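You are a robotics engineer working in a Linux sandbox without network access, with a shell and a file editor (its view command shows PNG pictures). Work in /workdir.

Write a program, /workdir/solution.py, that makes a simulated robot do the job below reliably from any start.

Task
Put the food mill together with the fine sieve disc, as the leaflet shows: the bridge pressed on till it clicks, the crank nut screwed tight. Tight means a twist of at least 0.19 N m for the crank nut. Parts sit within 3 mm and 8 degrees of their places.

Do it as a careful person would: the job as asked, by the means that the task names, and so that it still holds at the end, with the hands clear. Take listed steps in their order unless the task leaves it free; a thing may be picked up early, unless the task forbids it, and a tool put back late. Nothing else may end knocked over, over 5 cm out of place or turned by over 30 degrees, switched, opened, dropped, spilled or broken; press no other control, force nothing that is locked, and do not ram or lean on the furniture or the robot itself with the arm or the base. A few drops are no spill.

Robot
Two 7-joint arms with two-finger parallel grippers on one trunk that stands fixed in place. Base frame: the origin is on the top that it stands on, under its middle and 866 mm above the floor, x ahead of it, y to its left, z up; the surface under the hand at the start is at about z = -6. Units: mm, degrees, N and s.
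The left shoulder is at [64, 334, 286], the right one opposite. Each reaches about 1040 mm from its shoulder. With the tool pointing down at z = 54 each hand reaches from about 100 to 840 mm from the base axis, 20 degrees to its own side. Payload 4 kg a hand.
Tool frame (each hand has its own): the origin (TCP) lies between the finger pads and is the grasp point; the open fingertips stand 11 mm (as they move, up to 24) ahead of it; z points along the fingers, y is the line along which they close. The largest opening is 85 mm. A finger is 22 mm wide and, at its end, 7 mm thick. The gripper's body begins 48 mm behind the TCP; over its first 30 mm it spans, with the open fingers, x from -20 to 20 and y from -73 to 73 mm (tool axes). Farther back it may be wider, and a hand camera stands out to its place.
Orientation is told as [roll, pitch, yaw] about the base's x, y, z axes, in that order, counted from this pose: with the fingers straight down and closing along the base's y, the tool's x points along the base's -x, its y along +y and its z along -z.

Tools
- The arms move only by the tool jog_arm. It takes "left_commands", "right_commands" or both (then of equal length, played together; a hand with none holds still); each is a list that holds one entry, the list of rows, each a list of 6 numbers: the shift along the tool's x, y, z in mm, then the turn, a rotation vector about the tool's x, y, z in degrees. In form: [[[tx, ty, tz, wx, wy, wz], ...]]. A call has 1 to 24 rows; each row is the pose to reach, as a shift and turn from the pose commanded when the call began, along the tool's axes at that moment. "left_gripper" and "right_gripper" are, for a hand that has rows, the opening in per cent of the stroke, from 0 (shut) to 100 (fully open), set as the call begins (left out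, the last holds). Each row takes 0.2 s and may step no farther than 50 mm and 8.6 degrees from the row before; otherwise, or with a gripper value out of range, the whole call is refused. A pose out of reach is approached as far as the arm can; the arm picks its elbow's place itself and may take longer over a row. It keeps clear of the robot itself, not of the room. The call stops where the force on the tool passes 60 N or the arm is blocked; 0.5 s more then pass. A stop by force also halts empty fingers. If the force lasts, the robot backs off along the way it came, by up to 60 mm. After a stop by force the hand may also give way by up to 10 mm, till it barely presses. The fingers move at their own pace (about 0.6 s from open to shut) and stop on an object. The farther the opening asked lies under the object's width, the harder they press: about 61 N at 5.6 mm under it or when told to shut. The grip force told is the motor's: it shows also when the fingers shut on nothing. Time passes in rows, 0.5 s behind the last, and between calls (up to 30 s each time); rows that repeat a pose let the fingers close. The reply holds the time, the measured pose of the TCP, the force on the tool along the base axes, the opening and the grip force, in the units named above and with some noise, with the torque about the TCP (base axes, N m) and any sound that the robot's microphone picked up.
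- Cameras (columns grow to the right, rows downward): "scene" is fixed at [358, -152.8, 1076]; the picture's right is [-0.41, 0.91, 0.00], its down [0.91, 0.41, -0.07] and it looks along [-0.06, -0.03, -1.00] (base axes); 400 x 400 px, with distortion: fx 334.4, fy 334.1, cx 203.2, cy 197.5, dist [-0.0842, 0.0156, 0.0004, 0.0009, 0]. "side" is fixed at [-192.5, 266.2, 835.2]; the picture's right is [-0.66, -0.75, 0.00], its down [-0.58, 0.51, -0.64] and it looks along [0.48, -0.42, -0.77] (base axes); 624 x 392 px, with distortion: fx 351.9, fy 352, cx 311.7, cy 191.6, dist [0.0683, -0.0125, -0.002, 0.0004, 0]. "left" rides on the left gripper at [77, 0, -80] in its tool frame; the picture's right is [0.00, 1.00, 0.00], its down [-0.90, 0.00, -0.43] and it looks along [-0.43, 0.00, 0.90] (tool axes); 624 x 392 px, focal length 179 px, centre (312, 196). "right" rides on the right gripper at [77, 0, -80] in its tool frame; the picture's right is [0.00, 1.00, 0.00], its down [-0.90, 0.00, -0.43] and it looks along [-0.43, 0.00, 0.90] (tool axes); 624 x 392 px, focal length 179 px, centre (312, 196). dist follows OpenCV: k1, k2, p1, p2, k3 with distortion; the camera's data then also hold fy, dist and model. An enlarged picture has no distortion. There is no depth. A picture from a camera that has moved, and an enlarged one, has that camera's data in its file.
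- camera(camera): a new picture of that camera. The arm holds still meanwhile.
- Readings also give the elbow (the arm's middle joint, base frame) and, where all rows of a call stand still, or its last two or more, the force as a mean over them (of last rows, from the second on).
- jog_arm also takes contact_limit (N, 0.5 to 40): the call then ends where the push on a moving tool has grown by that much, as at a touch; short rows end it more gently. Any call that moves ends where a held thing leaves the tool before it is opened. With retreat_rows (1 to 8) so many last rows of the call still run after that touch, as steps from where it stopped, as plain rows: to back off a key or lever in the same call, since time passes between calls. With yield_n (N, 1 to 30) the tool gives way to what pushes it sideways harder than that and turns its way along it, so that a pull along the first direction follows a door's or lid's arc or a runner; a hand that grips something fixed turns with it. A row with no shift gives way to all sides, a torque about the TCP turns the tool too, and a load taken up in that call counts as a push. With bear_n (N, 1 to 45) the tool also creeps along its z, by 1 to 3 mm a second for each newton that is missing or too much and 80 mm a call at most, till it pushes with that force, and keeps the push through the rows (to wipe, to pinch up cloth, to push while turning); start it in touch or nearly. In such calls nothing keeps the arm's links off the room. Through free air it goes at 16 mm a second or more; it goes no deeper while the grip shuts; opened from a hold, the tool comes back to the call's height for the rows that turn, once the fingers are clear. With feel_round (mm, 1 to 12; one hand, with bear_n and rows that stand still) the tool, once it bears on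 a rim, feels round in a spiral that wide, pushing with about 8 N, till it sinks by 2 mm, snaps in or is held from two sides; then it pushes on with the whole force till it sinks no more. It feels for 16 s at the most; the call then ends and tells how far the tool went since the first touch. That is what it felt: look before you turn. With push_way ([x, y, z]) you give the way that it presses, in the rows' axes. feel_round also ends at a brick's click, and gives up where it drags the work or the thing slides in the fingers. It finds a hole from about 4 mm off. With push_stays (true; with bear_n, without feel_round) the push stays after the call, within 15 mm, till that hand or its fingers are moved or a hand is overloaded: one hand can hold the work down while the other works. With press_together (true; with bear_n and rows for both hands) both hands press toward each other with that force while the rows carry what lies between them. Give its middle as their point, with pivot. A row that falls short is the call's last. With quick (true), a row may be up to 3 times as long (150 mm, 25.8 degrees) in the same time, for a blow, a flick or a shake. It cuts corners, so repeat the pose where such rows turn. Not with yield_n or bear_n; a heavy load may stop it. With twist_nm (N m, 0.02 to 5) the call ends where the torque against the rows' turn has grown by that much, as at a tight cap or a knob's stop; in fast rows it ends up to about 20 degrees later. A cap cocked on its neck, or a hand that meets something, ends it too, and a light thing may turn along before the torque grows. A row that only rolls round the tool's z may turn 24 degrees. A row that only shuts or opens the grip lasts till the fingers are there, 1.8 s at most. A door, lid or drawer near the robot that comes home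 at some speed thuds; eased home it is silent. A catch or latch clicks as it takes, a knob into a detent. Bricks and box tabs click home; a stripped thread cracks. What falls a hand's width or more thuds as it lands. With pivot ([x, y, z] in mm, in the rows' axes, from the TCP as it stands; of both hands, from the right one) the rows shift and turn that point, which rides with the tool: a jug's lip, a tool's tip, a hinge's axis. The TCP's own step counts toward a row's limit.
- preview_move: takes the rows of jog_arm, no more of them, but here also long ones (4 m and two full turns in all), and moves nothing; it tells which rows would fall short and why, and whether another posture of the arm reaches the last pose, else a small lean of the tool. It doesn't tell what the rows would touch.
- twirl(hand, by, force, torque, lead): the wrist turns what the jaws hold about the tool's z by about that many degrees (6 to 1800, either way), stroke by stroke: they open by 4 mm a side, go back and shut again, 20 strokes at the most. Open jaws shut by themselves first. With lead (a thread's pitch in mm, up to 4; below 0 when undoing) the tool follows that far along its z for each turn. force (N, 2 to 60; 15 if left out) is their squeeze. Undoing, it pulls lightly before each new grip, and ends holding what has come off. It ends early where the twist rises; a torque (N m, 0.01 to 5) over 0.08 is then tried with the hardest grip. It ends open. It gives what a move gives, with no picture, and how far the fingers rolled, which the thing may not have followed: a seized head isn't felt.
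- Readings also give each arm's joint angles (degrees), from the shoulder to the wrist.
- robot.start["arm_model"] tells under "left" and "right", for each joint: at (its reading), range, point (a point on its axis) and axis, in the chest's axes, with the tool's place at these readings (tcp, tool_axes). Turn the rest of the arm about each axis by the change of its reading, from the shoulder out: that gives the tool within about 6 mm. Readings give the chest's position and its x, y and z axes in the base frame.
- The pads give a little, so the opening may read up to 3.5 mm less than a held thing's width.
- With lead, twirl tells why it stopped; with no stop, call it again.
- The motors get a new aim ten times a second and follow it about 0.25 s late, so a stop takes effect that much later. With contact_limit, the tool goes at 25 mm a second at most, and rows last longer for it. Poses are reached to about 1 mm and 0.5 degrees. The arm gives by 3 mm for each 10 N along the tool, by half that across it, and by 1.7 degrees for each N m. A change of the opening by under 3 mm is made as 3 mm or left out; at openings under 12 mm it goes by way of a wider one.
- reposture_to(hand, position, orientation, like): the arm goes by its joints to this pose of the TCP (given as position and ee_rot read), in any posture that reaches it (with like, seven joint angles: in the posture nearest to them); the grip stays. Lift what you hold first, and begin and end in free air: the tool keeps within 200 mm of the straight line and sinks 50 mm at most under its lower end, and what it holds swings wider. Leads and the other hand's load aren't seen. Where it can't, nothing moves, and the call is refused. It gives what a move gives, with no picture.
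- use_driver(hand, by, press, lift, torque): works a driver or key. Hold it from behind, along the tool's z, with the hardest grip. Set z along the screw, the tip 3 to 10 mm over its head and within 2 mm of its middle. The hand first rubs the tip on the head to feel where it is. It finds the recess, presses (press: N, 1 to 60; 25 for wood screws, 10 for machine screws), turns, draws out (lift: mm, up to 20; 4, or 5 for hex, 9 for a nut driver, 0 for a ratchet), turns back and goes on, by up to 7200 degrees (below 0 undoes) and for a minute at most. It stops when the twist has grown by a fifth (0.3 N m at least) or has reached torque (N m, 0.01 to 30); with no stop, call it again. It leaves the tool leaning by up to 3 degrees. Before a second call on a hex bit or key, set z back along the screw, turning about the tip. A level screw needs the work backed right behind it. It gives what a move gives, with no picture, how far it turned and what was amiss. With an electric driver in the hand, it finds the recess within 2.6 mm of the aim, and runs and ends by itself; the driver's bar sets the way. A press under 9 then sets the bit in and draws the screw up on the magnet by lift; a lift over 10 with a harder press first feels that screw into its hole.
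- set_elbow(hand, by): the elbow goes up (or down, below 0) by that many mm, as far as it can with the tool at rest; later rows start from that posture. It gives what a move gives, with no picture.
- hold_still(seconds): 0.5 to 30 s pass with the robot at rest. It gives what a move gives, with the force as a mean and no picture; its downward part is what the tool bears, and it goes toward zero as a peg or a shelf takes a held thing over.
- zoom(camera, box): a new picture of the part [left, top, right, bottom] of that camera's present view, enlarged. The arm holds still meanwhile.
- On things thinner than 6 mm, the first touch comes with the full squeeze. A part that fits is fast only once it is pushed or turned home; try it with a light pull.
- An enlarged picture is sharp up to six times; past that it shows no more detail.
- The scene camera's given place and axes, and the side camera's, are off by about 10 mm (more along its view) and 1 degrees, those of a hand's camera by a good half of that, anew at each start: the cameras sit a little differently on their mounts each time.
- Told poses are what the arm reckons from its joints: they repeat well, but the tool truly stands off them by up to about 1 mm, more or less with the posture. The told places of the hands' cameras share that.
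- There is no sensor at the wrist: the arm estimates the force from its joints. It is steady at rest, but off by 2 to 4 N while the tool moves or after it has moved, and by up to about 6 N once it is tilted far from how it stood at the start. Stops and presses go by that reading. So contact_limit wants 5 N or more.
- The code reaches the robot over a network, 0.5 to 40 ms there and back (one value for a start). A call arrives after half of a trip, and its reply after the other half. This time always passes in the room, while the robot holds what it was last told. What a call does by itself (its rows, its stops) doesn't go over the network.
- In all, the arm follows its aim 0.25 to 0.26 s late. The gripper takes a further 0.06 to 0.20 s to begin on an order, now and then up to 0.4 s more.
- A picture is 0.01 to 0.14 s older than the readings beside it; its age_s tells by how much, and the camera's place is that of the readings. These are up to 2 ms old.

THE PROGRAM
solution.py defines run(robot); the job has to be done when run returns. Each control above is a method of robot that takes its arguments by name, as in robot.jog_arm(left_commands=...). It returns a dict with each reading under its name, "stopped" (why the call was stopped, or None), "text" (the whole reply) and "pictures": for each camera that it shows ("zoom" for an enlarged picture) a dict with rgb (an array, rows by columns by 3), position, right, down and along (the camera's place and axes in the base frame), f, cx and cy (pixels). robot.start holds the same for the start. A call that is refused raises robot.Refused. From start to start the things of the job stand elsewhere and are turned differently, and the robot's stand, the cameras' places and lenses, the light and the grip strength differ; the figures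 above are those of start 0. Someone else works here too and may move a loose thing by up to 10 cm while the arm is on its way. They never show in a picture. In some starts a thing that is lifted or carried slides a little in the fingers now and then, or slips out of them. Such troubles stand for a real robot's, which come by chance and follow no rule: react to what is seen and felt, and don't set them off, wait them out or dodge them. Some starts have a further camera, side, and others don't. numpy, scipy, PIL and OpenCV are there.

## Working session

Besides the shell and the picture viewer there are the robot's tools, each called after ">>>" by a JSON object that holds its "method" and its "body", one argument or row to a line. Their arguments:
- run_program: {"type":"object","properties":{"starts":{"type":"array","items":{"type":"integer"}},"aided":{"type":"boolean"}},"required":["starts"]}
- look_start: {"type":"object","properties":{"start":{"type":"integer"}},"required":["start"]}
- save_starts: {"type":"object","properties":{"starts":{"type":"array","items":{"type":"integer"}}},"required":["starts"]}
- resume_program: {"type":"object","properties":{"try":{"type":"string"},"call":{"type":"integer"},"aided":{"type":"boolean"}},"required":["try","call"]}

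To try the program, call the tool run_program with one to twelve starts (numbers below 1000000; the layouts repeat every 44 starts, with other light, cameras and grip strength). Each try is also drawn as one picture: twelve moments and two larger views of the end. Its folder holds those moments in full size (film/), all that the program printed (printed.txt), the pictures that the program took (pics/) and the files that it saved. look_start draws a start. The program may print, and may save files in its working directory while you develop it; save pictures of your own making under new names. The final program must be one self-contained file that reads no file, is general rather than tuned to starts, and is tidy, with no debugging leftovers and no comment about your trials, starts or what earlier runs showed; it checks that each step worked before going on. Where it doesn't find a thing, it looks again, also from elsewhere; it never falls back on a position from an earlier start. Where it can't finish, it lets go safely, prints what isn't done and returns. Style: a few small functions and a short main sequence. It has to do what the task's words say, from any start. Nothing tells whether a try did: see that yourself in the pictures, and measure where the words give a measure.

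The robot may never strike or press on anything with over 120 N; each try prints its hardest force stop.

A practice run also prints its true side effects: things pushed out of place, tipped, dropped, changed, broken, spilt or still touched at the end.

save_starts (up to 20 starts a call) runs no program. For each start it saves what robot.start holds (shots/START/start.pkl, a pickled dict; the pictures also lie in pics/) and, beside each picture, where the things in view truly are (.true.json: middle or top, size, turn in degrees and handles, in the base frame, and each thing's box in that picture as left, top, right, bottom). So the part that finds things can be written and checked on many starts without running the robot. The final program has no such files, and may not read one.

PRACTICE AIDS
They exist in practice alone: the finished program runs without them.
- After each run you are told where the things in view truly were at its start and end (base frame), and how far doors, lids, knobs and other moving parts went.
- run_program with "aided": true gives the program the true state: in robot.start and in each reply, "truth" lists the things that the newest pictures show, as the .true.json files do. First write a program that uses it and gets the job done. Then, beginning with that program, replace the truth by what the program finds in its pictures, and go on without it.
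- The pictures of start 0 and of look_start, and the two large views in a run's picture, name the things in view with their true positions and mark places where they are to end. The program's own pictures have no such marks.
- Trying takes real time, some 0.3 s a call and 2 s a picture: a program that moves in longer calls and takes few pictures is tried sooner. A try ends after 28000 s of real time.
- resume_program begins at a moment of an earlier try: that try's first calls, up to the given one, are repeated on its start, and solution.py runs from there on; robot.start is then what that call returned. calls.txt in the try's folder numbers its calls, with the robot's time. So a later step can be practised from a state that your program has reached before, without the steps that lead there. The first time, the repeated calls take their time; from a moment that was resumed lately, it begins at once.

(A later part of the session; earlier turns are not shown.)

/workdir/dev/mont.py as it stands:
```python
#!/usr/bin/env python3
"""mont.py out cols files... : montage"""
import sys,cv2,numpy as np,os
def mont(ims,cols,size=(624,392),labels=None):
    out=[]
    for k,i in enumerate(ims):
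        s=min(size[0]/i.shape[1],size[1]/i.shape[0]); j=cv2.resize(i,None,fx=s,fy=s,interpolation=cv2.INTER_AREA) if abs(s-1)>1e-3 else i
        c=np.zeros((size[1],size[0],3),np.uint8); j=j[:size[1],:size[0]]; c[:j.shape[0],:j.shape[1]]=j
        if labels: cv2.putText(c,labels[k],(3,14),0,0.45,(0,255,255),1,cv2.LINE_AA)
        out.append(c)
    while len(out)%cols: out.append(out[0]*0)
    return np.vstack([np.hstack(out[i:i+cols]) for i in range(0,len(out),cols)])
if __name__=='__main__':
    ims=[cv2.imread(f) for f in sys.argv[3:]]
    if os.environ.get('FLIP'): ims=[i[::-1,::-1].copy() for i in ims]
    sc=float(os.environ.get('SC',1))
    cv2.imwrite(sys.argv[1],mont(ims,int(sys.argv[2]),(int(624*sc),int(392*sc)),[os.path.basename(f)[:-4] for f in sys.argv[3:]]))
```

```bash
cd /workdir && ls dev tmp && cat dev/a_base.py dev/b_shapes.py
```

```text
dev:
a_base.py
b_shapes.py
c_vision.py
cal1.py
d_arm.py
dbg.py
explore_lib.py
geo.py
kin.py
lib0.py
mk.sh
mont.py
off.py
util.py

tmp:
a.png
b.png
c.png
exp1.py
exp2.py
exp3.py
g1.py
g2.py
g3.py
g4.py
g5.py
m.png
o1.py
o2.py
o3.py
o4.py
o5.py
from functools import lru_cache
from itertools import product

import cv2
import numpy as np
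from numpy.lib.stride_tricks import sliding_window_view
from numpy.linalg import inv, norm
from scipy.ndimage import map_coordinates
from scipy.optimize import differential_evolution
from scipy.spatial import ConvexHull, cKDTree
from scipy.spatial.transform import Rotation

X, Y, Z = np.eye(3)


class Trouble(Exception):
    """A step did not come out as it should."""


# ---------------------------------------------------------------- poses (4 x 4, mm and degrees)

def pose(place=(0, 0, 0), axes=np.eye(3)):
    T = np.eye(4)
    T[:3, :3], T[:3, 3] = axes, place
    return T


def nudge(six):
    """The pose for a shift and a rotation vector, or a stack of them."""
    T = np.tile(np.eye(4), six.shape[:-1] + (1, 1))
    T[..., :3, :3], T[..., :3, 3] = Rotation.from_rotvec(six[..., 3:6], degrees=True).as_matrix(), six[..., :3]
    return T


def as_six(T):
    return np.r_[T[:3, 3], Rotation.from_matrix(T[:3, :3]).as_rotvec(degrees=True)]


def turn(axis, degrees):
    return nudge(np.r_[0, 0, 0, axis * degrees])


def apply(T, points):
    return points @ np.swapaxes(T[..., :3, :3], -1, -2) + T[..., None, :3, 3]


def unit(v):
    return v / (norm(v, axis=-1, keepdims=True) + 1e-12)


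def angle(a, b):
    return np.degrees(np.arccos(np.clip((unit(a) * unit(b)).sum(-1), -1, 1)))


def heading(T):
    return np.degrees(np.arctan2(T[1, 0], T[0, 0]))


def swing(a, b):
    """The shortest turn that takes direction a to direction b."""
    return turn(unit(np.cross(a, b) + 1e-9 * X), angle(a, b))


def raised(T, height):
    """The pose, or stack of poses, lifted to that height if it lies lower."""
    T = T.copy()
    T[..., 2, 3] = np.maximum(T[..., 2, 3], height)
    return T


def enlarged(factor):
    return np.diag([factor, factor, factor, 1])


DOWN = turn(Y, 180)
YAWS = np.array([turn(Z, yaw) for yaw in range(0, 360, 15)])


# ---------------------------------------------------------------- shapes

class Shape:
    """Convex solids, lines drawn on them and plain screens; holds samples of the edges that a camera can see."""

    def __init__(self, solids, lines=(), screens=(), scale=1.0, spacing=1.0):
        hulls = [ConvexHull(points * scale) for points in (*solids, *screens)]
        self.faces = [np.unique(hull.equations.round(5), axis=0) for hull in hulls]
        self.corners = np.vstack([hull.points for hull in hulls])
        edges = [(a * scale, b * scale, facing, facing) for line, facing in lines for a, b in zip(line, line[1:])]
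        for hull in hulls[:len(solids)]:
            normals = hull.equations[:, :3]
            edges += [(hull.points[corner[k - 1]], hull.points[corner[k - 2]], normals[i], normals[j])
                      for i, corner in enumerate(hull.simplices) for k, j in enumerate(hull.neighbors[i])
                      if j > i and normals[i] @ normals[j] < 0.9999]
        edges = np.array(edges, float)
        length = norm(edges[:, 1] - edges[:, 0], axis=1)
        run = np.arange(spacing / 2, length.sum(), spacing)
        i = np.searchsorted(length.cumsum(), run)
        self.ways, self.normals = unit(edges[i, 1] - edges[i, 0]), edges[i, 2:]
        self.points = edges[i, 1] - self.ways * (length.cumsum()[i] - run)[:, None]
        bend = (self.normals[:, 0] * self.normals[:, 1]).sum(1)
        self.sharp = (bend < 0.85) | (bend > 0.9999)

    def hides(self, points, eye):
        hidden = np.zeros(len(points), bool)
        for faces in self.faces:
            here, there = (p @ faces[:, :3].T + faces[:, 3] + 0.1 for p in (points, eye))
            share = here / (here - there + 1e-12)
            hidden |= np.where(here > there, share, 0).max(1).clip(0) < np.where(here < there, share, 1).min(1).clip(max=1)
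        return hidden

    def visible(self, eye):
        front = ((eye - self.points)[:, None] * self.normals).sum(-1) > 0
        shown = np.flatnonzero(front.any(1) & (self.sharp | ~front.all(1)))
        return shown[~self.hides(self.points[shown], eye)]

    def distance(self, points):
        return np.min([(points @ faces[:, :3].T + faces[:, 3]).max(-1) for faces in self.faces], axis=0)

    def rests(self):
        """The ways it can lie on a flat top, upright first: poses with the lowest point at height 0."""
        middle, faces, ups = self.points.mean(0), ConvexHull(self.corners).equations, [Z]
        for face in faces:
            foot = middle - (face[:3] @ middle + face[3]) * face[:3]
            if (faces[:, :3] @ foot + faces[:, 3]).max() < 0.3 and angle(-face[:3], np.array(ups)).min() > 18:
                ups.append(-face[:3])
        lying = [swing(up, Z) @ pose(-middle) for up in ups]
        return [pose(-apply(T, self.corners)[:, 2].min() * Z) @ T for T in lying]


def ring(radius, z, x=0, span=(0, 360), count=48):
    a = np.radians(np.linspace(*span, count + 1))
    return np.c_[x + radius * np.cos(a), radius * np.sin(a), z + 0 * a]


def lathe(*profile, **how):
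    return np.vstack([ring(radius, z, **how) for radius, z in profile])


def shell(*profile):
    return [lathe(*profile, span=(a, a + 15), count=1) for a in range(0, 360, 15)]


def box(xs, ys, zs):
    xs, ys = (v if isinstance(v, tuple) else (-v, v) for v in (xs, ys))
    return np.array([(x, y, z) for x in xs for y in ys for z in zs], float)


def mill_shapes(scale):
    """The parts as the leaflet draws them, each with z along the mill's axis."""
    blade = [ring(r, -9.2 + 27.2 * np.linspace(0, 1, 43) ** 1.5, span=(0, 210), count=42) for r in (12, 49)]
    vanes = [np.vstack([rim[[k, k + 3]] - drop * Z for rim in blade for drop in (0.3, 2.3)]) for k in range(0, 42, 3)]
    handle = apply(pose(-10 * Z) @ turn(X, 90), lathe((7.9, 98), (10.3, 150), (9, 170.5)))
    parts = {
        'pan': ([box((78 * s, 103.7 * s), 11.9, (-3.9, 0)) for s in (1, -1)] + [handle]
                + [lathe((3, 0), (3, 9), (1.5, 12), x=x) for x in (94, -94)],
                [(ring(83, 0, span=(a + 9, a + 171)), Z) for a in (0, 180)]
                + [(ring(r, z, count=96), Z) for r, z in ((79.9, 0), (54, -60), (46.8, -72))],
                shell((80.6, 0), (83, 0), (54.6, -60), (57, -60)) + shell((54.6, -60), (57, -60), (54.6, -75), (57, -75))),
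        'disc': ([lathe((53.2, 0.3), (53.2, 3), count=96), lathe((11, 3), (11, 16)),
                  lathe((2.9, 16), (2.9, 29.3), (1.5, 32))],),
        'paddle': ([lathe((12, 0), (12, 18)), lathe((7.5, 18), (7.5, 62), (5.8, 66)), box(3.5, 3.5, (66, 76.5)),
                    lathe((3, 76.5), (3, 85), (2, 86))],
                   [(np.vstack([blade[0][0], blade[1], blade[0][-1]]), facing) for facing in (Z, -Z)], vanes),
        'bridge': ([box(104, 12.9, (0.7, 6.05))] + [box((30 * s, 70.1 * s), 13.1, (5.6, 7.8)) for s in (1, -1)],
                   [(ring(r, z, x), facing) for r, x in ((8.2, 0), (3.7, 94), (3.7, -94))
                    for z, facing in ((6.05, Z), (0, -Z))]),
        'crank': ([box(11.95, 11.95, (0, 11.1)), box((11, 76), 8.8, (3.3, 7.7)), lathe((7, 7.7), (7, 17), x=64),
                   lathe((7, 15.5), (11, 19.7), (11, 40.3), (6.6, 44.8), x=64)],
                  [(box(3.85, 3.85, [z])[[0, 1, 3, 2, 0]], facing) for z, facing in ((11.1, Z), (0, -Z))]),
        'nut': ([lathe((13.7, 3.7), (13.7, 12.7), (12.6, 14)), lathe((11.5, 0), (11.5, 3.7))],
                [(ring(4.95, 14), Z), (ring(3.3, 14), Z), (ring(3.3, 0), -Z)])}
    return {name: Shape(*part, scale=scale, spacing=0.6 if name == 'nut' else 1.0) for name, part in parts.items()}


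def fingertip(gap):
    """How far the fingertips stand ahead of the TCP at an opening."""
    return np.sqrt(57.8 ** 2 - (gap / 2 - 5.7) ** 2) - 33.6


@lru_cache(64)
def hand_shape(gap):
    """The gripper in the tool's frame; its lines are the edges of the finger pads."""
    tip, y = fingertip(gap), gap / 2
    heel = tip - 37.5
    lines = [np.array(line) for line in (
        [(11, y + 1.46, tip - 7), (11, y + 1.46, heel), (11, y + 6.57, heel), (11, y + 6.57, tip - 7)],
        [(11, y + 0.5, tip - 3.55), (11, y + 6, tip - 3.55)], [(-11, y, tip - 8), (-11, y, heel), (-11, y + 3, heel)])]
    finger = [box(11, (y, y + 7), (heel, tip)), box(7, (y, y + 14), (heel - 12, tip - 12)),
              np.vstack([box(19, (y + 1, y + 14), [heel]), box(19, (5, 20), [-80])]),
              np.vstack([box(14, (y + 8, y + 32), [heel - 9]), box(14, (45, 68), [-75])])]
    body = [box(20, 38, (-80, -48)), box((-52, 38), 38, (-145, -78)), box((38, 95), 14, (-125, -98)),
            box((-46, 80), 46, (-310, -135))]
    both = np.array([[1, 1, 1], [1, -1, 1]])
    return Shape([], [(line * s, X) for line in lines for s in both], [f * s for f in finger for s in both] + body,
                 spacing=0.5)
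```

```bash
cd /workdir && cat dev/c_vision.py dev/d_arm.py dev/dbg.py dev/mk.sh dev/off.py
```

```text
# ---------------------------------------------------------------- seeing

def find_edges(rgb):
    """Edge points to a fraction of a pixel, and the direction across each."""
    picture = cv2.GaussianBlur(rgb.astype(np.float32), (0, 0), 1.1)
    light = cv2.GaussianBlur(picture.mean(2), (0, 0), 8)[..., None] + 25
    gx, gy = (cv2.Sobel(picture, -1, k, 1 - k) / light for k in (1, 0))
    xx, yy, xy = (gx * gx).sum(2), (gy * gy).sum(2), 2 * (gx * gy).sum(2)
    across, strength = np.arctan2(xy, xx - yy) / 2, 1000 * np.sqrt((xx + yy + np.hypot(xy, xx - yy)) / 2)
    dx, dy, faint = np.cos(across), np.sin(across), max(80, 2.5 * np.median(strength))
    v, u = np.nonzero(cv2.Canny(np.int16(strength * dx), np.int16(strength * dy), faint, 1.8 * faint, L2gradient=True))
    dx, dy = dx[v, u], dy[v, u]
    before, on, after = (map_coordinates(strength, [v + k * dy, u + k * dx], order=1) for k in (-1, 0, 1))
    peak = np.clip((before - after) / (2 * (before - 2 * on + after) - 1e-6), -0.7, 0.7)
    return np.c_[u + peak * dx, v + peak * dy], across[v, u]


class View:
    """A hand camera's picture, with its edges and the hand's pose."""

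    def __init__(self, arm, picture):
        self.arm, self.gap, self.rgb = arm, arm.gap, picture['rgb']
        self.focal, self.middle = picture['f'], np.array([picture['cx'], picture['cy']]) - 0.5
        self.tool = told_camera(picture) @ inv(arm.told_mount)
        self.last = np.array(self.rgb.shape[1::-1]) - 1
        self.edges, self.across = find_edges(self.rgb)
        u, v = np.round(self.edges).astype(int).clip(0, self.last).T
        blank = np.ones((8, *self.rgb.shape[:2]), np.uint8)
        blank[:, v, u] = np.cos(2 * self.across - np.arange(8)[:, None] * np.pi / 4) < 0.8
        self.apart = np.array([cv2.distanceTransform(b, cv2.DIST_L2, 3).clip(0, 60) for b in blank], np.float16)
        self.apart[:, [0, -1]] = self.apart[:, :, [0, -1]] = 20

    @property
    def camera(self):
        return self.tool @ self.arm.mount

    def pixels(self, M, points):
        seen = apply(M, points)
        return seen[..., :2] / np.maximum(seen[..., 2:], 1) * self.focal + self.middle

    def outline(self, shape, T, others=()):
        """The shape's edge samples that show in this picture, their pixels and the direction across each."""
        M = inv(self.camera) @ T
        shown = shape.visible(inv(M)[:3, 3])
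        for other, place in (*others, (hand_shape(self.gap), self.tool)):
            shown = shown[~other.hides(apply(inv(place) @ T, shape.points[shown]), (inv(place) @ self.camera)[:3, 3])]
        points = shape.points[shown]
        spots = self.pixels(M, points)
        du, dv = (self.pixels(M, points + 0.1 * shape.ways[shown]) - spots).T
        inside = ((spots > 2) & (spots < self.last - 2)).all(1)
        return points[inside], spots[inside], np.arctan2(du, -dv)[inside]

    def nearness(self, poses, points, across, soft=3.0):
        """For each pose, how close the samples come to edges that run their way (0 to 1)."""
        u, v = np.moveaxis((self.pixels(inv(self.camera) @ poses, points) + 0.5).astype(int), -1, 0)
        apart = self.apart[np.round(across * 8 / np.pi).astype(int) % 8, v.clip(0, self.last[1]), u.clip(0, self.last[0])]
        return (1 / (1 + apart.astype(np.float32) / soft)).sum(-1) / max(len(points), 1)

    def misses(self, spots, across, within):
        """How far across each sample its edge lies, in pixels; infinite where there is none within reach."""
        def key(where, way):
            return np.c_[where, 1.6 * within * np.cos(2 * way), 1.6 * within * np.sin(2 * way)]
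        far, i = cKDTree(key(self.edges, self.across)).query(key(spots, across), distance_upper_bound=within)
        du, dv = (self.edges[i % len(self.edges)] - spots).T
        return np.where(np.isfinite(far), du * np.cos(across) + dv * np.sin(across), np.inf)


def told_camera(picture):
    axes = np.array([picture['right'], picture['down'], picture['along']]).T
    return pose(picture['position'], Rotation.from_matrix(axes).as_matrix())


def thin(outline, count):
    points, _, across = outline
    keep = np.linspace(0, len(points), min(count, len(points)), endpoint=False).astype(int)
    return points[keep], across[keep]


def best_nudge(rate, spread):
    """The nudge within the spread that rates highest."""
    found = differential_evolution(lambda six: -rate(nudge(six.T)), [(-s, s) for s in spread], maxiter=90, popsize=30,
                                   strategy='randtobest1bin', tol=0.003, recombination=0.95, seed=0, polish=False,
                                   vectorized=True, updating='deferred')
    return nudge(found.x)


def snap(sights, place, leeway, reaches=(6, 4, 3, 3, 2, 2)):
    """Least squares on the edges. sights: (view, shape, others); place(x, view): the pose; leeway: how free x is."""
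    x = np.zeros(len(leeway))
    for within in reaches:
        normal, pull = np.diag(1 / np.square(leeway)), -x / np.square(leeway)
        for view, shape, others in sights:
            points, spots, across = view.outline(shape, place(x, view), others)
            miss = view.misses(spots, across, within)
            weight = min(1, 150 / max(len(miss), 1)) / (1 + (3 * miss / within) ** 2) ** 2
            moved = np.array([inv(view.camera) @ place(x + dx, view) for dx in 1e-3 * np.eye(len(x))])
            slope = ((view.pixels(moved, points) - spots) * np.c_[np.cos(across), np.sin(across)]).sum(-1) / 1e-3
            normal, pull = normal + (slope * weight) @ slope.T, pull + slope @ (weight * miss.clip(-99, 99))
        x = x + np.linalg.solve(normal, pull)
    return x


def match(views, shape, T, others=()):
    """The share of the shape's outline that lies on edges in the pictures."""
    hits = [abs(view.misses(*view.outline(shape, T, others)[1:], 2.5)) < 1.5 for view in views]
    return np.mean([hit.sum() / max(len(hit), 40) for hit in hits])


def fit(views, shape, T, spread, others=()):
    """The pose near T at which the shape fits the pictures best, and its match."""
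    middle = pose(shape.points.mean(0))
    samples = [(view, *thin(view.outline(shape, T, others), 110)) for view in views]
    T = T @ middle @ best_nudge(lambda N: sum(view.nearness(T @ middle @ N @ inv(middle), *sample)
                                              for view, *sample in samples), spread) @ inv(middle)
    T = T @ nudge(snap([(view, shape, others) for view in views], lambda x, _: T @ nudge(x), np.array(spread) / 3))
    return T, match(views, shape, T, others)


# ---------------------------------------------------------------- the arms

JOINT_LIMITS = np.array([175, 126, 175, 145, 175, 117, 175])
UPPER_ARM, FOREARM, WRIST_TO_TCP = 420.8, 314.4, 309.5
CLEAR_HEIGHT = 190


def zyz(R):
    return np.degrees([np.arctan2(R[..., 1, 2], R[..., 0, 2]), np.arccos(np.clip(R[..., 2, 2], -1, 1)),
                       np.arctan2(R[..., 2, 1], -R[..., 2, 0])])


def raised(T, height):
    return pose(max(0, height - T[2, 3]) * Z) @ T


class Arm:
    def __init__(self, robot, side):
        self.robot, self.side, self.outward = robot, side, 1 if side == 'left' else -1
        self.shoulder = np.array([60, 330 * self.outward, 286.0])
        self.signs = np.array([-1, 1, 1, 1, 1, 1, 1] if side == 'left' else [1, 1, -1, 1, -1, 1, -1])
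        self.note(robot.start)
        self.lens = robot.start['pictures'][side]
        self.mount = self.told_mount = inv(self.tool) @ told_camera(self.lens)

    def note(self, reply):
        self.reply = reply
        position, angles, self.gap, self.force, self.torque, self.joints = (
            np.array(reply[f'{self.side}_{name}'])[()]
            for name in ('position', 'ee_rot', 'grip_width', 'contact_force', 'ft_torque', 'joint angles'))
        self.tool = pose(position, Rotation.from_euler('xyz', angles, degrees=True).as_matrix()) @ DOWN
        return reply['stopped']

    def jog(self, rows, gap=None, **how):
        how[self.side + '_commands'] = [np.array(rows, float).tolist()]
        if gap is not None:
            how[self.side + '_gripper'] = float(np.clip(gap / 0.85, 0, 100))
        return self.note(self.robot.jog_arm(**how))

    def grip(self, gap):
        self.jog(np.zeros((3, 6)), gap)

    def move(self, T, step=30, **how):
        """Goes straight to a pose; tells why it stopped, if it did."""
        six = as_six(inv(self.tool) @ T)
        count = min(23, int(max(norm(six[:3]) / step, norm(six[3:]) / 8)) + 1)
        return self.jog([six * min(k / count, 1) for k in range(1, count + 2)], **how)

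    def posture(self, tools):
        """For each tool pose, joint angles with the elbow up, and how awkward they are (infinite: out of reach)."""
        wrist = (tools[:, :3, 3] - WRIST_TO_TCP * tools[:, :3, 2] - self.shoulder)[:, None]
        reach, aside = norm(wrist, axis=-1, keepdims=True), unit(np.cross(Z, wrist))
        along = np.clip((UPPER_ARM ** 2 - FOREARM ** 2 + reach ** 2) / (2 * reach), 0, UPPER_ARM - 1)
        swivel = np.radians(np.arange(-45, 46, 5))[:, None]
        elbow = along * unit(wrist) + np.sqrt(UPPER_ARM ** 2 - along ** 2) * (
            np.cos(swivel) * np.cross(unit(wrist), aside) + np.sin(swivel) * aside)
        hinge = unit(np.cross(elbow, wrist))
        upper, fore = (np.stack([np.cross(hinge, z), hinge, z], -1) for z in (unit(elbow), unit(wrist - elbow)))
        hand = np.swapaxes(fore, -1, -2) @ (tools @ turn(Z, 180))[:, None, :3, :3]
        joints = np.stack([*zyz(upper), angle(elbow, wrist - elbow), *zyz(hand)], -1) * self.signs
        spare = JOINT_LIMITS - abs(joints)
        cost = (swivel[:, 0] / 0.6) ** 2 + 6 * ((1 - spare / [40, 20, 40, 8, 40, 20, 40]).clip(0) ** 2).sum(-1)
        cost += 6 * (1 - joints[..., 5] / 20).clip(0) ** 2
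        cost[(spare < [10, 5, 10, 3, 10, 4, 12]).any(-1) | (joints[..., 3] < 25) | (reach[..., 0] < 200)] = np.inf
        return joints[np.arange(len(tools)), cost.argmin(1)], cost.min(1)

    def travel(self, T):
        """Rises clear of the things, crosses over and comes down to a pose."""
        if self.tool[2, 3] < CLEAR_HEIGHT - 5:
            self.move(raised(self.tool, CLEAR_HEIGHT))
        above = raised(T, CLEAR_HEIGHT)
        angles = Rotation.from_matrix((above @ DOWN)[:3, :3]).as_euler('xyz', degrees=True)
        self.note(self.robot.reposture_to(hand=self.side, position=above[:3, 3].tolist(), orientation=angles.tolist(),
                                          like=self.posture(above[None])[0][0].tolist()))
        if self.move(T) or norm(as_six(inv(self.tool) @ T)) > 5:
            raise Trouble(f'the {self.side} hand did not get to its place')

    def park(self):
        self.travel(pose((300, 540 * self.outward, 330)) @ turn(Z, 150 * self.outward) @ DOWN)

    def zoom(self, box):
        return View(self, self.robot.zoom(camera=self.side, box=[int(round(k)) for k in box])['pictures']['zoom'])

    def photo(self, points, margin=10):
        """An enlarged picture that takes in the points, with a margin in mm."""
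        seen, size = apply(inv(self.tool @ self.mount), points), np.array(self.lens['rgb'].shape[1::-1])
        low, high = ((seen[:, :2] + m) / seen[:, 2:].clip(1) * self.lens['f'] + size / 2 for m in (-margin, margin))
        low, high = low.min(0).clip(0, size), high.max(0).clip(0, size)
        half = size / 2 * max(*(high - low) / size, 1 / 6)
        middle = np.clip((low + high) / 2, half, size - half)
        return self.zoom([*middle - half, *middle + half])

    def face(self, eye, point):
        """Brings the camera to eye, with the point in view clear of the fingers."""
        tools = np.array([pose(eye) @ turn(Z, way) @ turn(Y, lean) @ turn(Z, yaw) @ DOWN @ pose(-self.mount[:3, 3])
                          for lean in (0, 15, 30) for way in range(0, 360, 45 if lean else 360)
                          for yaw in range(0, 360, 15)])
        x, y, z = apply(inv(tools @ self.mount), point[None])[:, 0].T
        joints, cost = self.posture(tools)
        cost += abs(joints - self.joints).max(1) / 90 + angle(tools[:, :3, 2], -Z) / 15 + 2 * abs(x / z)
        cost[(abs(x) > 0.6 * z) | (y < -0.55 * z) | (y > -0.15 * z)] = np.inf
        if np.isinf(cost.min()):
            raise Trouble('no posture gives that view')
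        self.travel(tools[cost.argmin()])

# ---- debugging aids (dev only)
import pickle, time
np.set_printoptions(precision=2, suppress=True, linewidth=200)
DATA=[]; LAST={}
def show(A,tag=''):
    r=A.reply
    extra=[l for l in r['text'].split('\n') if not l.startswith(('left_','right_','chest','time_s')) and 'joints allow' not in l]
    print('  ',tag,A.side[0],r['time_s'],A.tool[:3,3],r[A.side+'_ee_rot'],'w',A.gap,r[A.side+'_gripper_force'],'F',A.force,'T',A.torque,*extra)
def truth(r): return {t['name']:t for t in r.get('truth',[])}
def overlay(view,items,name):
    im=view.rgb[...,::-1].copy()
    for shape,T,others in items:
        _,s,a=view.outline(shape,T,others); m=abs(view.misses(s,a,2.5))<1.5
        for q,o in zip(np.round(s).astype(int),m): cv2.circle(im,(int(q[0]),int(q[1])),0,(0,255,0) if o else (255,0,255),-1)
    im=im[::-1,::-1].copy()
    if name:
        LAST['n']=LAST.get('n',0)+1; cv2.imwrite('ov%03d_%s.png'%(LAST['n'],name),im)
    return im
def resumed(robot):
    st=robot.hold_still(seconds=0.5); st['pictures']={}
    for k in ('left','right'): st['pictures'].update(robot.camera(camera=k)['pictures'])
    class Rb:
        start=st
        def __getattr__(self,n): return getattr(robot,n)
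    rb=Rb(); return Arm(rb,'left'),Arm(rb,'right')
def snapshot(A,name,box=(200,130,424,270)):
    v=A.zoom(box); overlay(v,[],name)
def tr(robot,names=('crank nut','mill crank','mill paddle','food mill pan'),cam='right'):
    t=truth(robot.camera(camera=cam)); print('      TR',*[(n[-5:],t[n]['centre'],t[n]['yaw'],t[n].get('tilt')) for n in names if n in t])
class Ears:
    def __init__(s,r): s.r=r; s.start=r.start; s.Refused=r.Refused
    def __getattr__(s,n):
        def f(**k):
            o=getattr(s.r,n)(**k)
            for l in o['text'].split('\n'):
                if 'heard' in l or 'reach' in l: print('   >>>',n,o.get('time_s'),l[:150])
            return o
        return f
#!/bin/bash
# experiment build: mk.sh file
cd /workdir; cat dev/a_base.py dev/b_shapes.py dev/c_vision.py dev/d_arm.py dev/dbg.py "$@" > solution.py
"""offline harness"""
import sys,json,glob,os,pickle
sys.path.insert(0,'/workdir/dev')
from mont import mont
for _f in ('a_base','b_shapes','c_vision','d_arm','dbg'): exec(open(f'/workdir/dev/{_f}.py').read())
class FakeRobot:
    def __init__(s,st): s.start=pickle.load(open(f'/workdir/shots/{st}/start.pkl','rb'))
def pic(f):
    j=json.load(open(f[:-4]+'.json')); j['rgb']=cv2.imread(f)[...,::-1].copy(); return j
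def true(st):
    d={}
    for f in glob.glob(f'/workdir/shots/{st}/pics/*.true.json'):
        j=json.load(open(f))
        for t in j.get('things',j.get('truth')): d[t['name']]=t
    return d
FULL={'pan':('food mill pan',(0,-44.7,-44.1)),'disc':('fine sieve disc',(0,0,16)),'paddle':('mill paddle',(0,12.3,37)),'bridge':('mill bridge',(0,0,4)),'crank':('mill crank',(32,0,22.4)),'nut':('crank nut',(0,0,7))}
def trueposes(st):
    t=true(st);s=t['food mill pan']['size'][0]/208
    return s,{n:pose(t[f]['centre'])@turn(Z,t[f]['yaw'])@pose(-s*np.array(c)) for n,(f,c) in FULL.items()}
```

```bash
cd /workdir && cat tmp/exp1.py; cat tmp/o1.py; cat dev/util.py; cat dev/mont.py; nproc; free -g
```

```text
FULL={'pan':('food mill pan',(0,-47,-44)),'disc':('fine sieve disc',(0,0,16)),'paddle':('mill paddle',(0,12.3,37)),'bridge':('mill bridge',(0,0,4)),'crank':('mill crank',(32,0,22.4)),'nut':('crank nut',(0,0,7))}
SEAT={'disc':pose(-72*Z),'paddle':pose(-56*Z),'bridge':pose(),'crank':pose(10*Z)@turn(Z,90),'nut':pose(21*Z)}
def sized(T,s): return pose(T[:3,3]*s,T[:3,:3])
def stereo(A,shape,T,dist=270,ways=((90,22),(270,22)),margin=14):
    c=apply(T,shape.points).mean(0);vs=[]
    for az,ob in ways:
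        A.face(c+dist*(turn(Z,az)@turn(Y,ob))[:3,2],c); vs.append(A.photo(apply(T,shape.corners),margin))
    return vs
def aim(A,T,tol=0.25,n=8):
    for i in range(n):
        e=as_six(inv(A.tool)@T); d=(T[:3,3]-A.tool[:3,3])
        if norm(d[:2])<tol and abs(d[2])<1 and abs(e[5])<0.3: break
        A.move(T,step=5)
    print('   aim',i,(T[:3,3]-A.tool[:3,3]),as_six(inv(A.tool)@T)[3:])
def run(robot):
    L,R=Arm(robot,'left'),Arm(robot,'right');TR=truth(robot.start)
    s=0.96;S=mill_shapes(s)
    at={n:pose(TR[f]['centre'])@turn(Z,TR[f]['yaw'])@pose(-s*np.array(c)) for n,(f,c) in FULL.items()}
    L.park();R.park()
    for A in (R,L):
        fv=[]
        for w in (10,50,85):
            A.grip(w); fv.append(A.photo(apply(A.tool,hand_shape(A.gap).points),14))
        sm=[(v,*thin(v.outline(hand_shape(v.gap),v.tool),110)) for v in fv]
        A.mount=inv(best_nudge(lambda N:sum(v.nearness(v.tool@N,*x) for v,*x in sm),[16]*3+[2]*3))@A.mount
        pv=stereo(A,S['pan'],at['pan'],240,((90,25),(180,25),(270,25)))
        T,m=fit(pv,S['pan'],at['pan'],[8,8,8,.01,.01,3])
        x=snap([(v,hand_shape(v.gap),()) for v in fv]+[(v,S['pan'],()) for v in pv],lambda x,v:v.tool@nudge(x[:6])@(np.eye(4) if v in fv else inv(v.tool)@T@nudge(x[6:12])@np.diag([1+x[12]/100]*3+[1])),[5,5,5,1,1,1,5,5,5,.03,.03,2,3],(12,12,8,8,6,6,4,4,3,3,2,2))
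        A.mount=inv(nudge(x[:6]))@A.mount;at['pan']=T@nudge(x[6:12]);s*=1+x[12]/100;S=mill_shapes(s)
        print(A.side,m,x,s*208,at['pan'][:3,3],heading(at['pan']),match(pv,S['pan'],at['pan']))
        if A is R: A.park()
    done=['pan']
    for n,A,w,tipz,entry in (('disc',L,22,5,20),('paddle',R,15,32,16),('bridge',R,26,-5,30),('crank',R,24,0.5,20),('nut',R,27.4,2.5,9)):
        vs=stereo(A,S[n],at[n]);T,m=fit(vs,S[n],at[n],[6,6,6,4,4,4]);print(n,m,T[:3,3],T[:3,2]*57.3,heading(T))
        w*=s
        G=np.array([turn(Z,y)@pose((tipz*s+fingertip(w))*Z)@DOWN for y in (range(0,360,15) if n in('disc','paddle','nut') else (0,180))])
        goal=at['pan']@sized(SEAT[n],s)
        c1=A.posture(T@G)[1]
        if n in ('disc','nut'):
            g=G[c1.argmin()];goals=np.array([goal@turn(Z,y) for y in range(0,360,15)]);q,c=A.posture(goals@g);goal=goals[(c+abs(abs(q[:,6])-(0 if n=='nut' else 100))/100).argmin()]
        else: g=G[(c1+A.posture(goal@G)[1]).argmin()]
        seat=inv(at['pan'])@goal
        A.grip(w+16);A.travel(pose(60*Z)@T@g);A.move(T@g,step=5,contact_limit=10);show(A,'at')
        A.grip(w+3);A.grip(0);show(A,'shut')
        A.move(pose(30*Z)@A.tool,step=5);show(A,'lift')
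        def inhand(H):
            v=A.photo(apply(A.tool@H,S[n].corners),6);P,m=fit([v],S[n],v.tool@H,[3,3,3,4,4,4]);overlay(v,[(S[n],P,())],n)
            H=inv(v.tool)@P;print('   inhand',round(m,2),as_six(g@H));return H
        H=inhand(inv(g))
        A.travel(pose((entry+12)*Z)@goal@inv(H));show(A,'over')
        H=inhand(H)
        v=A.photo(apply(at['pan'],S['pan'].corners[S['pan'].corners[:,1]>-85]),6);oth=[(S[k],at[k]) for k in done[1:]]+[(S[n],v.tool@H)]
        P,m=fit([v],S['pan'],at['pan'],[5,5,.3,.05,.05,3],oth);overlay(v,[(S['pan'],P,oth)],'pan');print('   pan',round(m,2),as_six(inv(at['pan'])@P))
        if n=='crank': goal=at['paddle']@pose(66*s*Z)@turn(Z,90)
        if n=='paddle': goal=pose((at['disc']@pose(16*s*Z))[:3,3],goal[:3,:3])
        if n=='nut': goal=pose((at['paddle']@pose(77*s*Z))[:3,3],goal[:3,:3])
        aim(A,pose((entry*s+3)*Z)@goal@inv(H))
        for dz in ((14,-3) if n=='bridge' else (12.5,-3) if n=='crank' else (-3,)):
            A.move(pose(dz*Z)@goal@inv(H),step=1.5,contact_limit=6);show(A,'down');print('   off',as_six(inv(goal)@A.tool@H))
            if dz>0: aim(A,pose(dz*Z)@goal@inv(H))
        if n in('crank','nut'):
            A.jog(np.zeros((4,6)),bear_n=8,feel_round=3) if (inv(goal)@A.tool@H)[2,3]>(2.5 if n=='crank' else 99) else 0;show(A,'feel')
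        H2=inhand(H);print('   off',as_six(inv(goal)@A.tool@H2))
        if n=='bridge':
            for f in (12,25):
                A.jog(np.zeros((8,6)),bear_n=f);show(A,'press');print('   off',as_six(inv(goal)@A.tool@H))
        if n=='nut': break
        A.grip(w+10);show(A,'open');A.move(pose(60*Z)@A.tool,step=10)
        done.append(n);at[n]=goal
        vs=stereo(A,S[n],goal,230)
        for k in done[::-1]:
            oth=[(S[j],at[j]) for j in done if j!=k]
            P,m=fit(vs,S[k],at[k],[3,3,3,2,2,5] if k!='pan' else [3,3,1,.1,.1,2],oth);print('  after',k,round(m,2),as_six(inv(at[k])@P));at[k]=P
        for v in vs: overlay(v,[(S[k],at[k],[(S[j],at[j]) for j in done if j!=k]) for k in done],'after')
        if A is L: A.park()
exec(open('/workdir/dev/off.py').read())
from util import load,NOM
G,TT,SS=pickle.load(open('data/geostate.pkl','rb'))
ims=[]
def cal(A,fv,pv,st):
    t=true(st)['food mill pan'];s0=t['size'][0]/208;P=pose(t['centre'])@turn(Z,t['yaw'])@pose(np.array((0,44.7,44.1))*s0)
    s=0.96;S=mill_shapes(s)
    sm=[(v,*thin(v.outline(hand_shape(v.gap),v.tool),150)) for v in fv]
    N=best_nudge(lambda N:sum(v.nearness(v.tool@N,*x) for v,*x in sm),[16]*3+[2]*3)
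    A.mount=inv(N)@A.mount;m0=A.mount
    T,m=fit(pv,S['pan'],P,[8,8,8,.01,.01,3])
    x=snap([(v,hand_shape(v.gap),()) for v in fv]+[(v,S['pan'],()) for v in pv],lambda x,v:v.tool@nudge(x[:6])@(np.eye(4) if v in fv else inv(v.tool)@T@nudge(x[6:12])@np.diag([1+x[12]/100]*3+[1])),[5,5,5,1,1,1,5,5,5,.03,.03,2,3],(12,12,8,8,6,6,4,4,3,3,2,2))
    A.mount=inv(nudge(x[:6]))@A.mount;T=T@nudge(x[6:12]);s*=1+x[12]/100;S=mill_shapes(s)
    print(st,A.side,len(fv),len(pv),'x',x[:6],'mount',A.mount[:3,3]-NOM[:3,3],as_six(inv(NOM)@A.mount)[3:],'pan err',as_six(inv(P)@T),round((s-s0)*208,1),round(match(pv,S['pan'],T),2),np.array([match([v],hand_shape(v.gap),v.tool) for v in fv]))
    if (st,A.side) in TT: print('      ref',TT[st,A.side][:3,3]-NOM[:3,3],as_six(inv(NOM)@TT[st,A.side])[3:])
    ims.extend(overlay(v,[(hand_shape(v.gap),v.tool,())],None) for v in fv[:1])
rb=FakeRobot(23)
for side,fi,pi in (('right',(8,10,12),(16,19,23)),('left',(28,30,33),(37,41,44))):
    A=Arm(rb,side);fv=[]
    for k,g in zip(fi,(10,50,85)):
        A.gap=g;fv.append(View(A,pic('runs/009_start23/pics/%03d_zoom.png'%k)))
    pv=[View(A,pic('runs/009_start23/pics/%03d_zoom.png'%k)) for k in pi]
    cal(A,fv,pv,23)
for st in (34,13,7,39):
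    D=load(f'data/geo{st}.pkl');rb=FakeRobot(st)
    for side in ('right','left'):
        A=Arm(rb,side);V={}
        for d in D['data']:
            if d['side']==side and d['tag'] in('finger','pan'): A.gap=d['gap'];V.setdefault(d['tag'],[]).append(View(A,d['pic']))
        if 'pan' in V: cal(A,V['finger'],V['pan'],st)
cv2.imwrite('tmp/a.png',mont(ims,3))
import pickle,cv2,numpy as np,sys
sys.path.insert(0,'/workdir/dev')
from a_base import *
from mont import mont
np.set_printoptions(precision=2,suppress=True,linewidth=170)
NOM=pose((77, 0, -80)) @ turn(Y, -25.5) @ turn(Z, 90)
def load(f):
    D=pickle.load(open(f,'rb'))
    for d in D['data']: d['pic']['rgb']=cv2.imdecode(d['pic']['rgb'],1)
    return D
def campose(p): return pose(p['position'],Rotation.from_matrix(np.array([p['right'],p['down'],p['along']]).T).as_matrix())
#!/usr/bin/env python3
"""mont.py out cols files... : montage"""
import sys,cv2,numpy as np,os
def mont(ims,cols,size=(624,392),labels=None):
    out=[]
    for k,i in enumerate(ims):
        s=min(size[0]/i.shape[1],size[1]/i.shape[0]); j=cv2.resize(i,None,fx=s,fy=s,interpolation=cv2.INTER_AREA) if abs(s-1)>1e-3 else i
        c=np.zeros((size[1],size[0],3),np.uint8); j=j[:size[1],:size[0]]; c[:j.shape[0],:j.shape[1]]=j
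        if labels: cv2.putText(c,labels[k],(3,14),0,0.45,(0,255,255),1,cv2.LINE_AA)
        out.append(c)
    while len(out)%cols: out.append(out[0]*0)
    return np.vstack([np.hstack(out[i:i+cols]) for i in range(0,len(out),cols)])
if __name__=='__main__':
    ims=[cv2.imread(f) for f in sys.argv[3:]]
    if os.environ.get('FLIP'): ims=[i[::-1,::-1].copy() for i in ims]
    sc=float(os.environ.get('SC',1))
    cv2.imwrite(sys.argv[1],mont(ims,int(sys.argv[2]),(int(624*sc),int(392*sc)),[os.path.basename(f)[:-4] for f in sys.argv[3:]]))
2
               total        used        free      shared  buff/cache   available
Mem:               3           0           3           0           0           3
Swap:              0           0           0
```

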